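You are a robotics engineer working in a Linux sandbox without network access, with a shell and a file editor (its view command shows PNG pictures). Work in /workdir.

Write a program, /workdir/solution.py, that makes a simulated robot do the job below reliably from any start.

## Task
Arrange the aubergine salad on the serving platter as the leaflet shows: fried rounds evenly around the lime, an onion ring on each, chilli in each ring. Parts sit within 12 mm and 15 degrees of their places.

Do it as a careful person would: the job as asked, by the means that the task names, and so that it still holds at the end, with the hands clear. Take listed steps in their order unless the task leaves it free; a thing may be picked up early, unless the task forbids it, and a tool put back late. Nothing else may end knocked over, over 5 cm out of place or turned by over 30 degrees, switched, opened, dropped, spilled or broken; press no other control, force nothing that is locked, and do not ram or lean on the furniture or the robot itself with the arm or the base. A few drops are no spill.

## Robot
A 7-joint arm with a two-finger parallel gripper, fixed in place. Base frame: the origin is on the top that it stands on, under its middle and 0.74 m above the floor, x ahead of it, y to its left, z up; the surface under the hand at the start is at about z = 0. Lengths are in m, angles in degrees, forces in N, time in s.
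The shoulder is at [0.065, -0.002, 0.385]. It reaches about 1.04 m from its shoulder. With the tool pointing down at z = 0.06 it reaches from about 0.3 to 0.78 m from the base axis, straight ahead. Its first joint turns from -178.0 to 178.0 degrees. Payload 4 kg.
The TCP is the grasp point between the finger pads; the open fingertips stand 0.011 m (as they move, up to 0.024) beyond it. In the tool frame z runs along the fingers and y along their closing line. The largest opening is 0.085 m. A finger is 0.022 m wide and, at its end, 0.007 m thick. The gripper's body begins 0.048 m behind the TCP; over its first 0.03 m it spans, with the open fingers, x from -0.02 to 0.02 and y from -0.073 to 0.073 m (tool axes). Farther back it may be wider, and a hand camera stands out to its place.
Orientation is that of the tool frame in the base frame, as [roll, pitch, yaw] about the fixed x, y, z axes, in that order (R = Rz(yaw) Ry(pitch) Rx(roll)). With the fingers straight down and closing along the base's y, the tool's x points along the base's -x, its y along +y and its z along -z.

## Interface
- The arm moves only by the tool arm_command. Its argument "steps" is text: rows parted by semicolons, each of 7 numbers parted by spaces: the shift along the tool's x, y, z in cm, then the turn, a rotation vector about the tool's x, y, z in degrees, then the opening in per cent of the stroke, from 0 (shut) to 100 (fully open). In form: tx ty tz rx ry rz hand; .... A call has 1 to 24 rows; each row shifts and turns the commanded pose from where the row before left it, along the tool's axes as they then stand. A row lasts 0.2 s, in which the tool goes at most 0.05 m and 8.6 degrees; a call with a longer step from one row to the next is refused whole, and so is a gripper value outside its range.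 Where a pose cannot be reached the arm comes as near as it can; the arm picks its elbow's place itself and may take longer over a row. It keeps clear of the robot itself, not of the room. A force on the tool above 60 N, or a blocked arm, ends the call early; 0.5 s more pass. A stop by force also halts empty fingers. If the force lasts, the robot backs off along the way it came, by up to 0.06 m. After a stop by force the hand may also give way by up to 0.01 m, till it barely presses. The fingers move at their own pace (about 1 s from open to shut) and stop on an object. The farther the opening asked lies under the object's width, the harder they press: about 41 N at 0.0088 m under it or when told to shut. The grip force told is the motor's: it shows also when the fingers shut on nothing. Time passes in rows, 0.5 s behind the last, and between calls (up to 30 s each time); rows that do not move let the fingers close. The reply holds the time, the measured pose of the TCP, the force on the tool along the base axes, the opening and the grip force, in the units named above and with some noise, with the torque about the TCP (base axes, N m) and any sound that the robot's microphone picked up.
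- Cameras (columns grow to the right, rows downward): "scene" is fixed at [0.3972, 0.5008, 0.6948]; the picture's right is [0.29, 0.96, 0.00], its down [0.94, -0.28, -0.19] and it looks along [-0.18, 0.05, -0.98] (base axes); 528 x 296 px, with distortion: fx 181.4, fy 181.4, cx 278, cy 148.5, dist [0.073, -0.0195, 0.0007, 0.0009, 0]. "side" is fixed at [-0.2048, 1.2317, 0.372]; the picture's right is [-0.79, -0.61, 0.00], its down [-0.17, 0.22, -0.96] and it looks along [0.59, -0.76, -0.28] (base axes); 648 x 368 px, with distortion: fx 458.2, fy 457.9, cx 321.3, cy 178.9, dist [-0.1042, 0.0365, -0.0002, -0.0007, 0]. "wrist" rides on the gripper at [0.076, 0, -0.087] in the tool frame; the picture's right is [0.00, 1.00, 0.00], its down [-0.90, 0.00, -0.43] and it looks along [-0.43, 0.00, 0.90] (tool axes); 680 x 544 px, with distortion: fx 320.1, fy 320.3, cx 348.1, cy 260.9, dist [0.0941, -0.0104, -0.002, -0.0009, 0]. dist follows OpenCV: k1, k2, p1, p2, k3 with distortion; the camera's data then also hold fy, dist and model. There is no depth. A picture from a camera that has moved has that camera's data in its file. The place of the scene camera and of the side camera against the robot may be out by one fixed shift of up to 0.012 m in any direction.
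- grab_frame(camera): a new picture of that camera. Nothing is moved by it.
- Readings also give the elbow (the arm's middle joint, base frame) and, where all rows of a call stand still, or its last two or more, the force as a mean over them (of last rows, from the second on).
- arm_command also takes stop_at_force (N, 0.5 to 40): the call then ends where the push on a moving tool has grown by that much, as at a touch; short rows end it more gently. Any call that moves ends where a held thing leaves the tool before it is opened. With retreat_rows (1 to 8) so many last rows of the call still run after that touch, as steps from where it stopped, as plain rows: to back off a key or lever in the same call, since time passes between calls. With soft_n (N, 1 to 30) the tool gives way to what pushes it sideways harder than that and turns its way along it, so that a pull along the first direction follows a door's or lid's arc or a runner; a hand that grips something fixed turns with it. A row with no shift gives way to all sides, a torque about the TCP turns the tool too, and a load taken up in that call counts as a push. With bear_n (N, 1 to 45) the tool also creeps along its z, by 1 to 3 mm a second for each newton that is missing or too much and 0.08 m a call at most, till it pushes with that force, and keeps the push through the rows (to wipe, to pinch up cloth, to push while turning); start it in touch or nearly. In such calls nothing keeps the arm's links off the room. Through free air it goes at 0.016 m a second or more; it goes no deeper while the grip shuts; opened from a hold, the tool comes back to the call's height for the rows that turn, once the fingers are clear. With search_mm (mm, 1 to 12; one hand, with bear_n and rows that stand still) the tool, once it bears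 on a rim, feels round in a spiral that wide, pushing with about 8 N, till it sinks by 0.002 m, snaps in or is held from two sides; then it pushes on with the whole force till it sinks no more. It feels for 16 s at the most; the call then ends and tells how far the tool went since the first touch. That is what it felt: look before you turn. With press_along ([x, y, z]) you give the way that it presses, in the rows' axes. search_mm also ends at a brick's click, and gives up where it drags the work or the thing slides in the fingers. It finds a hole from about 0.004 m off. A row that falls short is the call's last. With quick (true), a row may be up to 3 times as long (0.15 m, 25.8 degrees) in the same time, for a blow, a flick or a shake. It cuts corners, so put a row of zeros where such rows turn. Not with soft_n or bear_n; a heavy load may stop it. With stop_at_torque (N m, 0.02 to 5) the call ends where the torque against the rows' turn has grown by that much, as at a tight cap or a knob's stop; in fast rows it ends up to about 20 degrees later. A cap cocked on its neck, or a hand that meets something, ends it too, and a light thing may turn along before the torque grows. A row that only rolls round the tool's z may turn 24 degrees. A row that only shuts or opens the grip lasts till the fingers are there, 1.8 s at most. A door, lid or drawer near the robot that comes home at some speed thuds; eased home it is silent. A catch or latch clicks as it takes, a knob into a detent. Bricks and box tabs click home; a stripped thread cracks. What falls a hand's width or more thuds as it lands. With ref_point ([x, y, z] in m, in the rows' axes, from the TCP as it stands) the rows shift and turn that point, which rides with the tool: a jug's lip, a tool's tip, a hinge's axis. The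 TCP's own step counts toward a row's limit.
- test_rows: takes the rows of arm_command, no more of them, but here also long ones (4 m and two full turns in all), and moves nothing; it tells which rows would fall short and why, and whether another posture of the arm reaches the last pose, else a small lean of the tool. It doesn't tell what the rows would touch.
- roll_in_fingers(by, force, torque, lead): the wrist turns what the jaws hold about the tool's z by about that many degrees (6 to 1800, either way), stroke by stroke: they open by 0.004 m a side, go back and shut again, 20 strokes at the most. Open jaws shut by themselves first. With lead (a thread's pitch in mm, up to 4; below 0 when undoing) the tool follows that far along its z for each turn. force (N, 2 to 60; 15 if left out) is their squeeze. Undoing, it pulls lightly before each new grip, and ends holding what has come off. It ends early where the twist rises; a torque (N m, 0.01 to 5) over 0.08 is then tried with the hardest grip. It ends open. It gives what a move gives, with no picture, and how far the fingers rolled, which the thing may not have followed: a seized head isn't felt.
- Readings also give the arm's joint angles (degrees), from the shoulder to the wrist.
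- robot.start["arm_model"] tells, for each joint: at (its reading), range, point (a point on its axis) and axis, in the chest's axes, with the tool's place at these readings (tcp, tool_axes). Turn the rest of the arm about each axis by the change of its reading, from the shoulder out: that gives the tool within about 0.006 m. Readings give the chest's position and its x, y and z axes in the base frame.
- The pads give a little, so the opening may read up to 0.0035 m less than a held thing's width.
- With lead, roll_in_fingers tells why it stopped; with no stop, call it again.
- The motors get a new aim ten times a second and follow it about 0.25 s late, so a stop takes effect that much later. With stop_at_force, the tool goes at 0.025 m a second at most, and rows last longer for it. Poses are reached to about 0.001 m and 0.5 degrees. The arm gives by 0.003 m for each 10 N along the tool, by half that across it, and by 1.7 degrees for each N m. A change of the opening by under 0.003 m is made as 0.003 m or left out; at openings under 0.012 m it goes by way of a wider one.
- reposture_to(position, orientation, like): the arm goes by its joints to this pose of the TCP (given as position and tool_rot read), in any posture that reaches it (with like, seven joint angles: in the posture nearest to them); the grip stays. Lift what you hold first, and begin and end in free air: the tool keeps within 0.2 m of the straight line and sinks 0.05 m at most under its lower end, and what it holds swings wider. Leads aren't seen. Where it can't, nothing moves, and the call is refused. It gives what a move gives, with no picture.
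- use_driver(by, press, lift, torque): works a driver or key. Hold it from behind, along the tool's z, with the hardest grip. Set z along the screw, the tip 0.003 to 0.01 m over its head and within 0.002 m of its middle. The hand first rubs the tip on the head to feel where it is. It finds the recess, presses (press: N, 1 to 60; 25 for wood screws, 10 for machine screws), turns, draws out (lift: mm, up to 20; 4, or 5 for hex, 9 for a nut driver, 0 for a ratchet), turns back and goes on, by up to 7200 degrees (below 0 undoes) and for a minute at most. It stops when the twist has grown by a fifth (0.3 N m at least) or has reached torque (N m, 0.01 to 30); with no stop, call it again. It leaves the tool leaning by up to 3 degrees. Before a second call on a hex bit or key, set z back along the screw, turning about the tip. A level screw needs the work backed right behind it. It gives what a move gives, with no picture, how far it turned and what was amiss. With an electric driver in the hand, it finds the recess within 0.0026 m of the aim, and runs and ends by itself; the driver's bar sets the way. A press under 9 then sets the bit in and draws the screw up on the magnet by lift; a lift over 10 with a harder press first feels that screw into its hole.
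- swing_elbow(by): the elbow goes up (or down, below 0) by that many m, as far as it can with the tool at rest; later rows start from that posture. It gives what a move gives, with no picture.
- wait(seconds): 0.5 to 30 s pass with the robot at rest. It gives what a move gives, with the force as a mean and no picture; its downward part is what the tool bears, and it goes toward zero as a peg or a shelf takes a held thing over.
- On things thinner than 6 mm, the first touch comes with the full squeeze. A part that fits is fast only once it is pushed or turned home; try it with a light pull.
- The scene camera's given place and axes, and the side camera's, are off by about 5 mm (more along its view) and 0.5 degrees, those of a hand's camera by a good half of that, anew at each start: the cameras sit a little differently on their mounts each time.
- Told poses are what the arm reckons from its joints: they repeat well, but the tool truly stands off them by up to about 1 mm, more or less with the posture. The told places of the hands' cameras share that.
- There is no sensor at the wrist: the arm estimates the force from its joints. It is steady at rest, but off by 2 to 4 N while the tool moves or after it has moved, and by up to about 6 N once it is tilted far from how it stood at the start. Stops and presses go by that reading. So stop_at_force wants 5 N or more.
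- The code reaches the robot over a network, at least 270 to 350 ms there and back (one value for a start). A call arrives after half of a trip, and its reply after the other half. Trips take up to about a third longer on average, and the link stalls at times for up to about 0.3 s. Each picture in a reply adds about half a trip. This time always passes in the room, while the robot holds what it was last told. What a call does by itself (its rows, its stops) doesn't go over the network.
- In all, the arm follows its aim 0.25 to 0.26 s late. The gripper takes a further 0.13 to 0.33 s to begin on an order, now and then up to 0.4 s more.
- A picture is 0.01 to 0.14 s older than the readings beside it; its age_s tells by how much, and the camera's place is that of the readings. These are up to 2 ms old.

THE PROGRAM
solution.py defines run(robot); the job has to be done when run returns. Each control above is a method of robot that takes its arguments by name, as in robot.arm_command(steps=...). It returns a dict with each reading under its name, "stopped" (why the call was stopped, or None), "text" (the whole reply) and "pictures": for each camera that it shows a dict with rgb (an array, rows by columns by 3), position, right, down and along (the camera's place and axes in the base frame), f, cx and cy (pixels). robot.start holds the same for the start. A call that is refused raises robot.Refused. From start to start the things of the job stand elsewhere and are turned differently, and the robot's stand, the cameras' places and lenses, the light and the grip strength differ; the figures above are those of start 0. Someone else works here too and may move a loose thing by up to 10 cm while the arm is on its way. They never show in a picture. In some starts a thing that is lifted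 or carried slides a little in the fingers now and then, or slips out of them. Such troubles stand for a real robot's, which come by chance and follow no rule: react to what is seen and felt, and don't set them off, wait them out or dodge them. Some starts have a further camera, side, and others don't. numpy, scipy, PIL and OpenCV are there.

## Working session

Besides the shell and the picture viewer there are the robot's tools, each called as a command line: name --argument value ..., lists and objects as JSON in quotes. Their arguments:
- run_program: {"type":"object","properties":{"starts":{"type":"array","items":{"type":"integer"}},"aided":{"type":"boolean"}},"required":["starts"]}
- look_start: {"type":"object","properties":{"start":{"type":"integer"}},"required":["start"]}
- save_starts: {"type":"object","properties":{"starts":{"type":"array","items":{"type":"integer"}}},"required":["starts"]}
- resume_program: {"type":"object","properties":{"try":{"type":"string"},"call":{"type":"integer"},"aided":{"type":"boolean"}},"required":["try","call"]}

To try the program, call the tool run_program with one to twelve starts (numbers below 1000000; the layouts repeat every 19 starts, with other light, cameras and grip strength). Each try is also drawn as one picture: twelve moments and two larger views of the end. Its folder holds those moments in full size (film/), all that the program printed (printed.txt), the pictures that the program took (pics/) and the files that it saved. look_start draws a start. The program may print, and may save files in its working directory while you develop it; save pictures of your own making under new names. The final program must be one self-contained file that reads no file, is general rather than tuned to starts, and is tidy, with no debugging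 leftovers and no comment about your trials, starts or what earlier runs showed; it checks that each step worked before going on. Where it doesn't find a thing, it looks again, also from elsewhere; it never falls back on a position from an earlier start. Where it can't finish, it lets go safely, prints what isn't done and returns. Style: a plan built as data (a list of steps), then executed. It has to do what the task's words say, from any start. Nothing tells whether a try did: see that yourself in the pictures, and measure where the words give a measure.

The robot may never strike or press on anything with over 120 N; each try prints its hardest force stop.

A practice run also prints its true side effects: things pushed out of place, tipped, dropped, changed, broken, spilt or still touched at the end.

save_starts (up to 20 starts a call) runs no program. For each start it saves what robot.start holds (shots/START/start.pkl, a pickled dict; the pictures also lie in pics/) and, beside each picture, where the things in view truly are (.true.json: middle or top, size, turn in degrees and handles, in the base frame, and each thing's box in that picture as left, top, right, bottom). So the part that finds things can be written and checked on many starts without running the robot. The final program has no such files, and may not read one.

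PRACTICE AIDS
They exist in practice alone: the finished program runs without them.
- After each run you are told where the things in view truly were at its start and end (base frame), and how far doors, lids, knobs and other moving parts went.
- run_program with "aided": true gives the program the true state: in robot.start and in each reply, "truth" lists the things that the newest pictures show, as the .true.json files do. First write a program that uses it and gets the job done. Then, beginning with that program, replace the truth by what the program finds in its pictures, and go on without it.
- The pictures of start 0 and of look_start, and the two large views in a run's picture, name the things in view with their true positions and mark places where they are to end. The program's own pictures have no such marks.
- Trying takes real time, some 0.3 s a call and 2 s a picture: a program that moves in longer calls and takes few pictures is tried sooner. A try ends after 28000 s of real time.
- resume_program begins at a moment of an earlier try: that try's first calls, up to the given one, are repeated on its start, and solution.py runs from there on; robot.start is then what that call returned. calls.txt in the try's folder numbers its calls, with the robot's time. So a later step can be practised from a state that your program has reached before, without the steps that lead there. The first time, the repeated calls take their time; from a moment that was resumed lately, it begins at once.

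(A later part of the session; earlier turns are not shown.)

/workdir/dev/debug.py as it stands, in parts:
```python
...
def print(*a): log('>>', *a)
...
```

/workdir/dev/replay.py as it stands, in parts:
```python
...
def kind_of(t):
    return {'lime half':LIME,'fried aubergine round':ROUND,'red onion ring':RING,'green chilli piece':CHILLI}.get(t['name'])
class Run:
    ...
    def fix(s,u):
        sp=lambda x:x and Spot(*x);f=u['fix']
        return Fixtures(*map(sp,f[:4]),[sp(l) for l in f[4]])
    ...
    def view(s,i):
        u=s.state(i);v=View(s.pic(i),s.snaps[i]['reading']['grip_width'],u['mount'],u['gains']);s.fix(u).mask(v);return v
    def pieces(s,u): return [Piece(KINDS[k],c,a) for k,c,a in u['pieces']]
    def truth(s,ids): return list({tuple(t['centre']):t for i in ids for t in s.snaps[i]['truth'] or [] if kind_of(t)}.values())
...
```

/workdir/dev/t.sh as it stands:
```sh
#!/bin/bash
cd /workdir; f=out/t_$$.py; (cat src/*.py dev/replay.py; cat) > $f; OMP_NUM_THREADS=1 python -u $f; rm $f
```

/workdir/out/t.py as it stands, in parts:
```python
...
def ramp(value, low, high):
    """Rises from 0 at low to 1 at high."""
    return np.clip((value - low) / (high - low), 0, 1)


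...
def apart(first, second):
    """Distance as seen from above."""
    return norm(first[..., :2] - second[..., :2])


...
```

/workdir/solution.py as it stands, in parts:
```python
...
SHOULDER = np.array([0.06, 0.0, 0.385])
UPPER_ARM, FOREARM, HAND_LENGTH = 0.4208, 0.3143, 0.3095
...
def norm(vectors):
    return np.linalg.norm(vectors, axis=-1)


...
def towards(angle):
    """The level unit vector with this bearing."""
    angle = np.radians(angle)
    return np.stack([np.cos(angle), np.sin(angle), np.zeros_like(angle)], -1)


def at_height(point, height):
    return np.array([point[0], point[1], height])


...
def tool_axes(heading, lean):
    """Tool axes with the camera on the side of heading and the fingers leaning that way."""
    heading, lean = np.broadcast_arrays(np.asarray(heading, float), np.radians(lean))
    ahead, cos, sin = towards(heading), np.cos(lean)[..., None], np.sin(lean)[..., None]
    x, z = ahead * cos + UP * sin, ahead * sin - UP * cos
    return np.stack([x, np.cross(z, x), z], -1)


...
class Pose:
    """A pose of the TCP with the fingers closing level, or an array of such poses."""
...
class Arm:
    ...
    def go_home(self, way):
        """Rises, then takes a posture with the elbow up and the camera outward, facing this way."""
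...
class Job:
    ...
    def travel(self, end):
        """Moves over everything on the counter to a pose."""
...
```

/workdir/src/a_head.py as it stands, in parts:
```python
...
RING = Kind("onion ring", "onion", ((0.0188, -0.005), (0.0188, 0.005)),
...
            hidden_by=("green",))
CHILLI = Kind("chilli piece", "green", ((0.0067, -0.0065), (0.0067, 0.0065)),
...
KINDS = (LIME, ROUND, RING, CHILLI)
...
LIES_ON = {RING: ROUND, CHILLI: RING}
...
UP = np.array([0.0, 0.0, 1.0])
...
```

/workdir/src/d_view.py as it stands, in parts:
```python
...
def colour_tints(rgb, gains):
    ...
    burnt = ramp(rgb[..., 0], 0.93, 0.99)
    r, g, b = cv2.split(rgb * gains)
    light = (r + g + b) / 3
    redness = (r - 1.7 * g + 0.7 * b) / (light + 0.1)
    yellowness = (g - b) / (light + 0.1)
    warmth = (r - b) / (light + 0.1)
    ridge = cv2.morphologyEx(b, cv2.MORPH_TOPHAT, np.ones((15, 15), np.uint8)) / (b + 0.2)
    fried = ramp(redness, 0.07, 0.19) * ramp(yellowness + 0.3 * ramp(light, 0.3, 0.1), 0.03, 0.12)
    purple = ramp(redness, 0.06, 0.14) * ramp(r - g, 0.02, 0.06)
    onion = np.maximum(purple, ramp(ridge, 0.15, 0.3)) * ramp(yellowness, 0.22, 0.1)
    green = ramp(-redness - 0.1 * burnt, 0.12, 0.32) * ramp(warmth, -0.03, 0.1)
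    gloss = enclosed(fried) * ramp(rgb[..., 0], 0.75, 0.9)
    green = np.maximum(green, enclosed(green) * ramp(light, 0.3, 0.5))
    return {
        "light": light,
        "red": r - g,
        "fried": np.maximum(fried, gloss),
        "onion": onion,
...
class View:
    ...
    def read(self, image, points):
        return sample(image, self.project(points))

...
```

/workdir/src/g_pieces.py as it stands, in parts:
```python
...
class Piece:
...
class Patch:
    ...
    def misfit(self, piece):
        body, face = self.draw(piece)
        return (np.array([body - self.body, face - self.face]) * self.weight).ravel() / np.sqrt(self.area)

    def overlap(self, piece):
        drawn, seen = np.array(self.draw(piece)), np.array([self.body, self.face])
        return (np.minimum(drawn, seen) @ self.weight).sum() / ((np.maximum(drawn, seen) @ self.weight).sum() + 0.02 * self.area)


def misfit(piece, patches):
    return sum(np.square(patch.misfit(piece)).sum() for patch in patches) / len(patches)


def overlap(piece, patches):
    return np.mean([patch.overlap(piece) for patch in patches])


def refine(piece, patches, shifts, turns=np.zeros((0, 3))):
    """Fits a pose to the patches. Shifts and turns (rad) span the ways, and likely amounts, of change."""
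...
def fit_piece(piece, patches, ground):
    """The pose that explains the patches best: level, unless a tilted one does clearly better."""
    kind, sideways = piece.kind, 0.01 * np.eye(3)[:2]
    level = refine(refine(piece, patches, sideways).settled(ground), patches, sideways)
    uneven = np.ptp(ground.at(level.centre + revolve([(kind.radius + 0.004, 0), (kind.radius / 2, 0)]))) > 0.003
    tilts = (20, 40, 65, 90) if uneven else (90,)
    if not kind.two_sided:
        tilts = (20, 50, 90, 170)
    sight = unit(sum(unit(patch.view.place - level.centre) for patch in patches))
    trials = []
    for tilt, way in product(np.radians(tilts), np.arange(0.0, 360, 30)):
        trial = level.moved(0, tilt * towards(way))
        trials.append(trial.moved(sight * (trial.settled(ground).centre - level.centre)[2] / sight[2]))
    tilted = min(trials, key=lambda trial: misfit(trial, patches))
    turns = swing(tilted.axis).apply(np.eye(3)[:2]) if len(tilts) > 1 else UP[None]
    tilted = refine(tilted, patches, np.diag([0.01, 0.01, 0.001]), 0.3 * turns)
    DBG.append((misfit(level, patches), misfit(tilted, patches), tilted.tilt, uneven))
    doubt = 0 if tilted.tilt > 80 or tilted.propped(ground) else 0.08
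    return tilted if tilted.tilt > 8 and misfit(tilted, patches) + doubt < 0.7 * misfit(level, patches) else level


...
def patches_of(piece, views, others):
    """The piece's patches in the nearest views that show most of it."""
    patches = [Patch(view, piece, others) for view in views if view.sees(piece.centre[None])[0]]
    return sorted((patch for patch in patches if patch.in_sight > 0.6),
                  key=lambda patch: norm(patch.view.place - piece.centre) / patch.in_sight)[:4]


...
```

View /workdir/out/a.png

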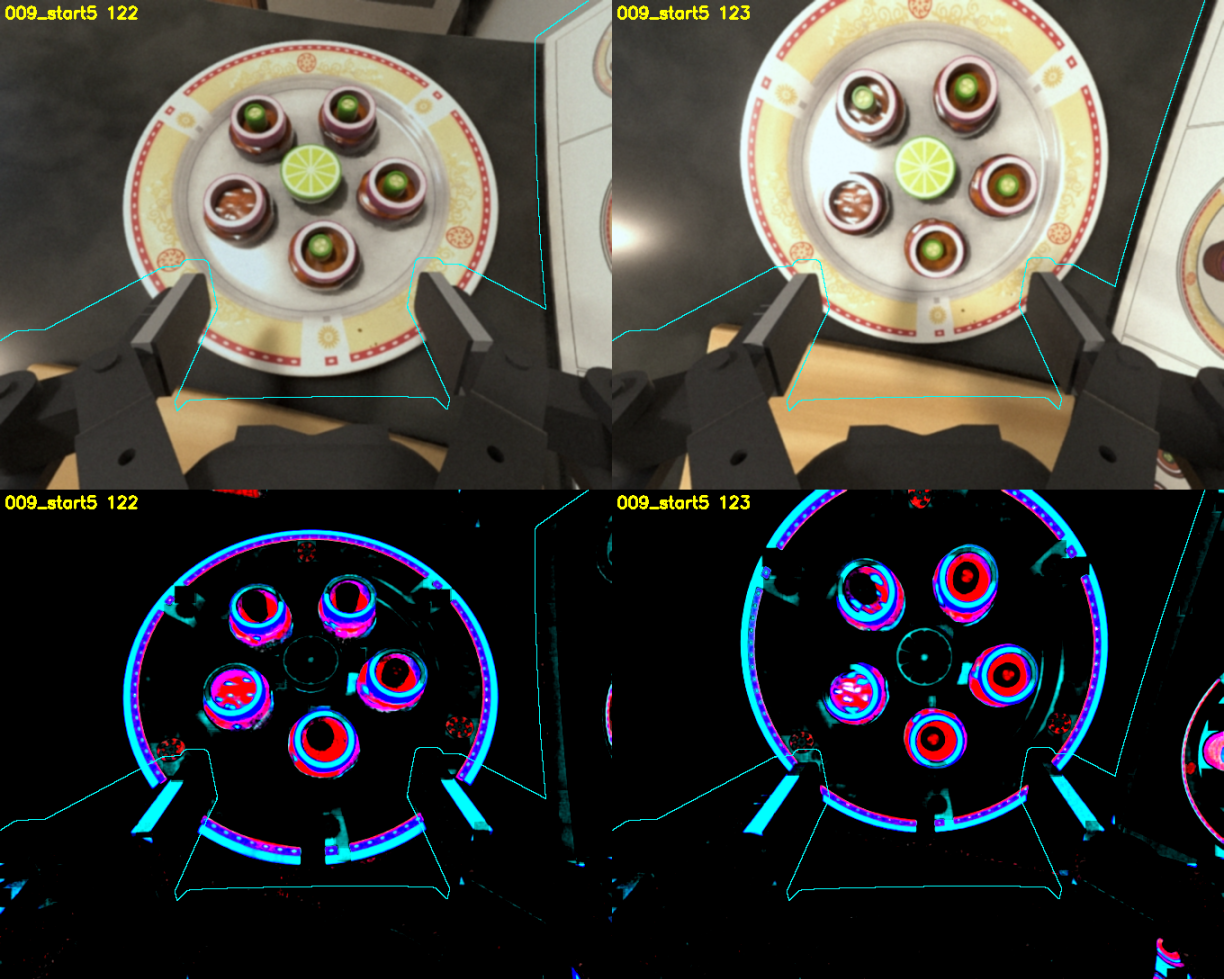

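```bash
cd /workdir && sed -n '259,264p' runs/009_start2/calls.txt | cut -c1-220; python - <<'E'
s=open('src/d_view.py').read()
s=s.replace('ramp(r - g, 0.02, 0.06)\n','ramp(r - g, 0.02, 0.06) * ramp(yellowness, 0.13, 0.04)\n')
s=s.replace('np.maximum(purple, ramp(ridge, 0.15, 0.3)) * ramp(yellowness, 0.22, 0.1)','np.maximum(purple, ramp(ridge, 0.15, 0.3) * ramp(yellowness, 0.22, 0.1))')
open('src/d_view.py','w').write(s)
s=open('src/g_pieces.py').read()
s=s.replace('''    return tilted if tilted.tilt > 8 and misfit(tilted, patches) + doubt < 0.7 * misfit(level, patches) else level''','''    telling = kind.width * np.sin(np.radians(min(tilted.tilt, 90))) > 0.007
    return tilted if telling and misfit(tilted, patches) + doubt < 0.7 * misfit(level, patches) else level''')
open('src/g_pieces.py','w').write(s)
E
cat > dev/ev1.py <<'E'
S={}
for d in sys.argv[1:] or ['008_start0']+[f'009_start{i}' for i in (1,2,3,5,7,10,11,17)]:
    R=Run(d);F=R.fix(R.upd[0])
    for n,u in enumerate(R.upd[:44]):
        if len(u['views'])>2:continue
        T=R.truth(u['views']);vs=[R.view(i) for i in u['views']]
        P=[Piece(kind_of(t),np.array(t['centre'])) for t in T];allp=P+R.pieces(u)
        H=[(p,'true') for p,t in zip(P,T) if t['tilt']%180==0 and apart(p.centre,u['place'])<.12]
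        for p,_ in list(H):
            if apart(p.centre,F.platter.centre)>.1:continue
            for k,dz in((RING,.0125),(CHILLI,.0015)):
                if LIES_ON[k] is p.kind and not any(q.kind is k and apart(q.centre,p.centre)<.02 for q in allp):H.append((Piece(k,p.centre+dz*UP),'absent'))
        for p,lab in H:
            pa=patches_of(p,vs,[q for q in P if q is not p and KINDS.index(q.kind)<=KINDS.index(p.kind)])
            if pa:
                q=refine(p,pa,.01*np.eye(3)[:2]);S.setdefault((p.kind.name,lab,apart(p.centre,F.platter.centre)<.1,len(pa)),[]).append((overlap(q,pa),apart(q.centre,p.centre)*1000,d[4:],n))
for k in sorted(S):
    o=np.array([x[0] for x in S[k]]);e=np.array([x[1] for x in S[k]])
    print(*k,'n',len(o),'ov',np.percentile(o,[0,2,50,98,100]),'err',np.percentile(e,[50,98,100]),S[k][o.argmin() if k[1]=='true' else o.argmax()][2:],S[k][e.argmax()][2:])
E
time dev/t.sh < dev/ev1.py
```

```text
259 592.8 s grab_frame
260 598.3 s arm_command
261 600.8 s arm_command
262 602.0 s arm_command
263 604.4 s arm_command
264 605.9 s arm_command
chilli piece absent True 1 n 13 ov [0. 0. 0. 0. 0.] err [0.16 0.31 0.34] ('start1', 30) ('start2', 26)
chilli piece absent True 2 n 295 ov [0. 0. 0. 0. 0.] err [0.   0.2  7.75] ('start0', 17) ('start11', 28)
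chilli piece true False 1 n 42 ov [0.27 0.64 0.86 0.93 0.93] err [1.2  2.   2.01] ('start5', 5) ('start7', 25)
chilli piece true False 2 n 88 ov [0.67 0.71 0.83 0.92 0.92] err [1.09 1.96 2.07] ('start0', 30) ('start0', 32)
chilli piece true True 1 n 3 ov [0.81 0.81 0.81 0.83 0.83] err [0.92 1.03 1.03] ('start11', 38) ('start5', 43)
chilli piece true True 2 n 148 ov [0.5  0.54 0.81 0.87 0.88] err [1.26 3.75 3.93] ('start5', 31) ('start0', 39)
fried round true False 1 n 14 ov [0.   0.23 0.92 0.94 0.94] err [0.98 2.6  2.74] ('start11', 5) ('start0', 3)
fried round true False 2 n 58 ov [0.46 0.47 0.91 0.93 0.94] err [1.27 2.17 2.63] ('start17', 7) ('start0', 3)
fried round true True 1 n 16 ov [0.73 0.74 0.84 0.89 0.9 ] err [2.21 3.65 3.69] ('start5', 43) ('start11', 41)
fried round true True 2 n 718 ov [0.51 0.58 0.84 0.91 0.92] err [1.88 4.09 5.43] ('start5', 34) ('start11', 21)
lime half true False 2 n 8 ov [0.87 0.87 0.9  0.9  0.9 ] err [0.89 1.4  1.4 ] ('start2', 1) ('start17', 1)
lime half true True 1 n 3 ov [0.9  0.9  0.91 0.91 0.91] err [0.37 1.17 1.2 ] ('start5', 43) ('start5', 43)
lime half true True 2 n 170 ov [0.59 0.88 0.9  0.91 0.92] err [1.27 2.84 2.94] ('start0', 21) ('start0', 39)
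onion ring absent True 1 n 1 ov [0.01 0.01 0.01 0.01 0.01] err [0. 0. 0.] ('start0', 12) ('start0', 12)
onion ring absent True 2 n 258 ov [0.01 0.01 0.03 0.11 0.12] err [0.17 4.33 4.45] ('start11', 17) ('start10', 18)
onion ring true False 1 n 45 ov [0.68 0.69 0.79 0.83 0.83] err [1.19 2.08 2.31] ('start11', 23) ('start0', 16)
onion ring true False 2 n 75 ov [0.68 0.7  0.77 0.82 0.83] err [1.13 2.11 2.46] ('start11', 42) ('start0', 24)
onion ring true True 1 n 22 ov [0.49 0.53 0.64 0.75 0.75] err [0.95 1.92 1.94] ('start1', 30) ('start17', 26)
onion ring true True 2 n 453 ov [0.44 0.49 0.64 0.73 0.74] err [1.16 2.89 3.39] ('start5', 38) ('start0', 33)
real	1m43.682s
user	1m39.756s
sys	0m2.164s
```

```bash
cd /workdir && (cat src/*.py; cat <<'E'
def run(robot):
    job=Job(robot);a=job.arm;a.go_home(0)
    def show(t):print(t,np.round(a.reading['joint angles']).astype(int).tolist(),round(a.reading['elbow'][2],2),round(a.reading['time_s']))
    def go(out,tw,lean):
        ax=tool_axes(tw,lean);p=at_height(SHOULDER+out*towards(0.)+HAND_LENGTH*ax[:,2],.22)
        try:job.travel(Pose(p,float(tw),float(lean)))
        except Snag as e:print(e)
        show((out,tw,lean))
    def up():
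        p=a.place;a.reading=robot.swing_elbow(by=.5);show(f' up {norm(a.place-p)*1000:.0f}')
    for q in [(.3,0,30),(.3,-45,35),(.35,-90,40),(.4,-135,45),(.35,-70,30),(.3,0,55),(.3,60,45),(.4,120,45),(.4,60,20),(.45,0,10)]:
        go(*q);up()
    print(a.reading['text'][:150])
    for q in [(.4,-135,0),(.4,-135,45),(.4,-135,0),(.4,0,0),(.4,90,0),(.4,90,45),(.4,90,-35),(.4,90,0),(.4,0,0)]:go(*q)
E
) > solution.py
```

```text
(no output)
```

run_program --starts '[17]' --aided true

```text
start 17: the program crashed; ended at 13 s after 4 calls; force stops 0; side effects: none; picture: runs/010_start17/film.png
truly, at the start (base frame, m): serving platter middle [0.665, 0.184, 0.011], turned -135.0 degrees; lime half middle [0.458, -0.157, 0.023], turned -45.0 degrees; fried aubergine round middle [0.391, 0.057, 0.019], turned 64.0 degrees; red onion ring middle [0.333, -0.022, 0.017], turned -93.0 degrees; green chilli piece middle [0.509, -0.311, 0.007], turned -108.0 degrees; fried aubergine round middle [0.535, 0.048, 0.019], turned -136.0 degrees; red onion ring middle [0.593, -0.272, 0.005], turned 14.0 degrees; green chilli piece middle [0.446, 0.036, 0.019], turned -57.0 degrees; fried aubergine round middle [0.344, 0.159, 0.007], turned -49.0 degrees; red onion ring middle [0.573, -0.037, 0.017], turned 69.0 degrees; green chilli piece middle [0.305, -0.081, 0.007], turned -132.0 degrees; fried aubergine round middle [0.545, -0.151, 0.013], turned -164.0 degrees; red onion ring middle [0.256, 0.187, 0.005], turned -44.0 degrees; green chilli piece middle [0.314, -0.11, 0.007], turned 82.0 degrees; fried aubergine round middle [0.474, 0.231, 0.007], turned -145.0 degrees; red onion ring middle [0.417, -0.04, 0.017], turned 91.0 degrees
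truly, at the end (base frame, m): serving platter middle [0.665, 0.184, 0.011], turned -135.0 degrees; lime half middle [0.458, -0.157, 0.023], turned -45.0 degrees; fried aubergine round middle [0.391, 0.057, 0.019], turned 64.0 degrees; red onion ring middle [0.333, -0.022, 0.017], turned -93.0 degrees; green chilli piece middle [0.509, -0.311, 0.007], turned -108.0 degrees; fried aubergine round middle [0.535, 0.048, 0.019], turned -136.0 degrees; red onion ring middle [0.593, -0.272, 0.005], turned 14.0 degrees; green chilli piece middle [0.446, 0.036, 0.019], turned -57.0 degrees; fried aubergine round middle [0.344, 0.159, 0.007], turned -49.0 degrees; red onion ring middle [0.573, -0.037, 0.017], turned 69.0 degrees; green chilli piece middle [0.305, -0.081, 0.007], turned -132.0 degrees; fried aubergine round middle [0.545, -0.151, 0.013], turned -164.0 degrees; red onion ring middle [0.256, 0.187, 0.005], turned -44.0 degrees; green chilli piece middle [0.314, -0.11, 0.007], turned 82.0 degrees; fried aubergine round middle [0.474, 0.231, 0.007], turned -145.0 degrees; red onion ring middle [0.417, -0.04, 0.017], turned 91.0 degrees
(0.3, 0, 30) [-1, 23, -1, 131, 2, -4, -1] 0.77 13
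Traceback (most recent call last):
  File "solution.py", line 1527, in run
    go(*q);up()
           ~~^^
  File "solution.py", line 1525, in up
    p=a.place;a.reading=robot.swing_elbow(by=.5);show(f' up {norm(a.place-p)*1000:.0f}')
                        ~~~~~~~~~~~~~~~~~^^^^^^^
Refused: 0.5 is not a number from -0.4 to 0.4
```

```bash
cd /workdir && ls && ls src dev runs && wc -l src/*.py && cat src/a_head.py src/b_geom.py src/c_hand.py
```

```text
dev
out
pics
runs
shots
solution.py
src
start0
dev:
base0.py
board0.py
board1.py
build.sh
cal0.py
cam.py
debug.py
ev1.py
lg.sh
load7.py
m1.py
m2.py
ortho0.py
replay.py
sum.py
t.sh
virt.py

runs:
002_start10
004_start0
005_start0
006_start0
007_start1
007_start10
007_start11
007_start12
007_start17
007_start2
007_start3
007_start4
007_start5
007_start7
008_start0
009_start1
009_start10
009_start11
009_start17
009_start2
009_start3
009_start5
009_start7
010_start17

src:
a_head.py
b_geom.py
c_hand.py
d_view.py
e_fixtures.py
f_relief.py
g_pieces.py
h_plan.py
i_arm.py
j_job.py
  109 src/a_head.py
   81 src/b_geom.py
   49 src/c_hand.py
  116 src/d_view.py
  190 src/e_fixtures.py
   82 src/f_relief.py
  197 src/g_pieces.py
  262 src/h_plan.py
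   93 src/i_arm.py
  336 src/j_job.py
 1515 total
"""Arranges the aubergine salad on the serving platter.

The hand's camera maps the counter. Each step of the plan then brings one piece to its place and
looks whether it sits there. The hand leans as far as the reach to the platter asks; a piece that
can't be taken with that lean, or that lies on its side, is first set down upright on the board.

Lengths are in metres, angles in degrees and places in the base frame, unless stated otherwise.
"""
from dataclasses import dataclass, field, replace
from functools import lru_cache
from itertools import product

import cv2
import numpy as np
from scipy import ndimage
from scipy.optimize import least_squares
from scipy.spatial.transform import Rotation, Slerp


@dataclass(frozen=True)
class Kind:
    """A kind of piece: a body of revolution, with heights counted from its middle."""
    name: str
    tint: str
    outline: tuple          # (radius, height) pairs
    flank: tuple            # the heights between which the fingers bear on it
    depths: tuple           # how far the fingertips may reach below the flank's middle
    topples: float          # it falls upright if let go with less tilt than this
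    squeeze: float = 0.003  # how far under its width the fingers shut at first
    face: float = 0.0       # radius of its pale cut face
    hole: float = 0.0       # radius of its hole
    two_sided: bool = True
    hidden_by: tuple = ()   # the tints of what may lie on it

    @property
    def radius(self):
        return max(radius for radius, _ in self.outline)

    @property
    def width(self):
        return 2 * self.radius

    @property
    def half_height(self):
        return self.outline[-1][1]


LIME = Kind("lime half", "green",
            ((0.007, -0.0105), (0.0135, -0.0065), (0.018, -0.001), (0.0204, 0.005), (0.021, 0.0105)),
            flank=(0.003, 0.0105), depths=(0.009,), topples=80, face=0.0195, two_sided=False)
ROUND = Kind("fried round", "fried", ((0.021, -0.0075), (0.023, -0.004), (0.023, 0.004), (0.021, 0.0075)),
             flank=(-0.005, 0.005), depths=(0.0055,), topples=55, squeeze=0.0016, hidden_by=("onion", "green"))
RING = Kind("onion ring", "onion", ((0.0188, -0.005), (0.0188, 0.005)),
            flank=(-0.004, 0.005), depths=(0.0045,), topples=55, squeeze=0.0026, face=0.018, hole=0.0147,
            hidden_by=("green",))
CHILLI = Kind("chilli piece", "green", ((0.0067, -0.0065), (0.0067, 0.0065)),
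              flank=(-0.006, 0.006), depths=(0.0, 0.002, 0.005), topples=30, squeeze=0.0025, face=0.0045)
KINDS = (LIME, ROUND, RING, CHILLI)

# The leaflet: where the rounds go, in the platter's own frame, and what is laid on what.
CIRCLE_RADIUS = 0.0565
CIRCLE_ANGLES = (18, 90, 162, 234, 306)
LIES_ON = {RING: ROUND, CHILLI: RING}

# The things on the counter. Profiles are radii and heights; a band or a rim is a radius and a height.
PLATTER_PROFILE = ((0, 0.081, 0.094, 0.12, 0.127), (0.006, 0.006, 0.016, 0.0212, 0.0212))
PLATTER_BAND = (0.1184, 0.0207)
PLATTER_PANELS = (15.0, 135.2, 251.8)
BOARD_SIZE = (0.28, 0.265)
BOARD_TOP = 0.012
BOARD_COLOUR = np.array([0.8, 0.655, 0.45])
BASKET_PROFILE = ((0, 0.046, 0.047, 0.052), (0.004, 0.004, 0.016, 0.016))
BASKET_RIM = (0.049, 0.015)
PRESS_SIZE = (0.123, 0.192)
PRESS_TOP = 0.012
PRESS_POSTS = ((0, 0.075, 0), (0, -0.075, 0))
POST_PROFILE = ((0, 0.008, 0.009, 0.013), (0.168, 0.168, 0.06, 0.06))
LEAFLET_WIDTH = 0.425
LEAFLET_HEIGHT = 0.275
LEAFLET_DEPTH = 0.2
LEAFLET_SLOPE = 1.74
PRESS_KIT_PROFILE = ((0.03, 0.031, 0.1, 0.11), (0, 0.03, 0.03, 0.09))
LAMPLIGHT_GAINS = (1.1, 1.23, 1.4)

# The robot. Blocks of the hand have two ends, each (x0, x1, y0, y1, z) in the tool's frame.
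UP = np.array([0.0, 0.0, 1.0])
SHOULDER = np.array([0.06, 0.0, 0.385])
UPPER_ARM, FOREARM, HAND_LENGTH = 0.4208, 0.3143, 0.3095
WRIST_RANGE = (0.28, 0.729)
PLINTH_SIZE, PLINTH_TOP = (0.28, 0.46), 0.12
STROKE = 0.085
RELEASE_GAP = 0.006
CLEARANCE = 0.002
HOVER = 0.035
FINGER_LINK = 0.05715
FINGER_WIDTH = 0.022
PALM = ((-0.013, 0.013, -0.025, 0.025, -0.048), (-0.025, 0.025, -0.042, 0.042, -0.092))
HAND_FITTINGS = (((0.06, 0.1, -0.015, 0.015, -0.081), (0.035, 0.1, -0.015, 0.015, -0.12)),
                 ((0.03, 0.087, -0.047, 0.047, -0.13), (0.03, 0.087, -0.047, 0.047, -0.165)),
                 ((-0.056, -0.03, -0.016, 0.016, -0.078), (-0.056, -0.03, -0.016, 0.016, -0.12)))
CAMERA_PLACE = np.array([0.0765, 0.0, -0.087])
CAMERA_AXES = np.column_stack([[0, 1, 0], [-0.9025, 0, -0.4307], [-0.4307, 0, 0.9025]])

# The survey: places of the camera in the board's frame, each with a twist of the hand.
SURVEY = (((-0.03, -0.03, 0.42), 0), ((0.14, -0.1, 0.42), -35), ((-0.03, -0.2, 0.4), 30), ((-0.22, -0.05, 0.42), 60),
          ((-0.22, 0.15, 0.42), 0), ((-0.03, 0.22, 0.4), -40), ((-0.02, 0.27, 0.3), 0), ((0.03, 0.0, 0.33), 70))
TOLERANCE, TILT_TOLERANCE = 0.0085, 12
MOST_MOVES, MOST_SURVEYS = 70, 10


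# ---------------------------------------------------------------- geometry

def norm(vectors):
    return np.linalg.norm(vectors, axis=-1)


def unit(vectors):
    return vectors / np.maximum(norm(vectors), 1e-12)[..., None]


def ramp(value, low, high):
    """Rises from 0 at low to 1 at high."""
    return np.clip((value - low) / (high - low), 0, 1)


def wrap(angle, period=360):
    return (angle + period / 2) % period - period / 2


def bearing(vector):
    return np.degrees(np.arctan2(vector[..., 1], vector[..., 0]))


def towards(angle):
    """The level unit vector with this bearing."""
    angle = np.radians(angle)
    return np.stack([np.cos(angle), np.sin(angle), np.zeros_like(angle)], -1)


def at_height(point, height):
    return np.array([point[0], point[1], height])


def apart(first, second):
    """Distance as seen from above."""
    return norm(first[..., :2] - second[..., :2])


def swing(axis):
    """The shortest rotation that takes the vertical to this axis."""
    pivot = np.cross(UP, axis)
    angle = np.arctan2(norm(pivot), axis[2])
    return Rotation.from_rotvec(angle * (unit(pivot) if norm(pivot) > 1e-9 else towards(0.0)))


def tool_axes(heading, lean):
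    """Tool axes with the camera on the side of heading and the fingers leaning that way."""
    heading, lean = np.broadcast_arrays(np.asarray(heading, float), np.radians(lean))
    ahead, cos, sin = towards(heading), np.cos(lean)[..., None], np.sin(lean)[..., None]
    x, z = ahead * cos + UP * sin, ahead * sin - UP * cos
    return np.stack([x, np.cross(z, x), z], -1)


@dataclass
class Spot:
    """A place on the counter and a turn about the vertical."""
    centre: np.ndarray
    yaw: float = 0.0

    def axes(self):
        return np.column_stack([towards(self.yaw), towards(self.yaw + 90), UP])

    def to_base(self, points):
        return np.asarray(points) @ self.axes().T + at_height(self.centre, 0)

    def to_own(self, points):
        return (points - at_height(self.centre, 0)) @ self.axes()


def level_grid(centre, reach, cell, height):
    steps = np.arange(-reach, reach + cell / 2, cell)
    x, y = np.meshgrid(centre[0] + steps, centre[1] + steps, indexing="ij")
    return np.stack([x, y, np.full_like(x, height)], -1)


def revolve(outline, count=24):
    """Points on the circles that (radius, height) pairs describe about the vertical."""
    radii, heights = np.array(outline, float).T[..., None, None]
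    return (radii * towards(np.arange(count) * 360 / count) + heights * UP).reshape(-1, 3)


# ---------------------------------------------------------------- the hand's shape

def fingertip(opening):
    """How far the fingertips stand beyond the TCP: they swing forward as they shut."""
    return 0.0252 - FINGER_LINK + np.sqrt(FINGER_LINK ** 2 - (opening / 2 - 0.005) ** 2)


def finger_blocks(opening):
    """The fingers and their linkage as tapered blocks."""
    gap, tip, half = opening / 2, fingertip(opening), FINGER_WIDTH / 2
    elbow = 0.062 + 0.13 * opening
    left = [((-half, half, gap, gap + 0.007, tip), (-half, half, gap, gap + 0.007, tip - 0.038)),
            ((-half, half, gap, gap + 0.013, tip - 0.005), (-0.013, 0.013, gap, gap + 0.028, tip - 0.04)),
            ((-0.015, 0.015, gap, gap + 0.031, tip - 0.04), (-0.02, 0.02, gap / 2, elbow, -0.06)),
            ((-0.02, 0.02, gap / 2, elbow, -0.06), (-0.02, 0.02, 0, elbow - 0.005, -0.092))]
    right = [tuple((x0, x1, -y0, -y1, z) for x0, x1, y0, y1, z in block) for block in left]
    return left + right


def block_points(block, spacing):
    """Points on the surface of a tapered block."""
    near, far = np.array(block)
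    sizes = np.abs([far[1] - far[0], far[3] - far[2], far[4] - near[4]])
    shares = np.array(list(product(*(np.linspace(0, 1, int(np.ceil(s / spacing)) + 1) for s in sizes))))
    a, b, c = shares[((shares == 0) | (shares == 1)).any(1)].T
    x0, x1, y0, y1, z = (near + c[:, None] * (far - near)).T
    return np.column_stack([x0 + a * (x1 - x0), y0 + b * (y1 - y0), z])


@lru_cache(maxsize=None)
def hand_points(narrow, wide):
    """Points on the hand and wrist, for fingers that move between two openings."""
    points = [block_points(block, 0.008) for block in (PALM, *HAND_FITTINGS)]
    points += [block_points(block, 0.004) for block in finger_blocks(narrow) + finger_blocks(wide)]
    points.append(revolve([(0.04 if back < 0.13 else 0.048, -back) for back in np.arange(0.09, 0.37, 0.01)], 32))
    return np.vstack(points)


@lru_cache(maxsize=None)
def underside(narrow, wide, lean):
    """The points of the leaning hand that show from below; those far from the fingertips hang a little lower."""
    points, axes = hand_points(narrow, wide), tool_axes(0, lean)
    points = points[np.argsort(points @ axes[2])]
    far = ramp(-points[:, 2:], 0.02, 0.07)
    cell = np.where(far > 0, 0.008, 0.002)
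    _, lowest = np.unique(np.hstack([np.round(points @ axes[:2].T / cell), cell]), axis=0, return_index=True)
    return np.float32(points - 0.006 * far * axes[2])[lowest]
```

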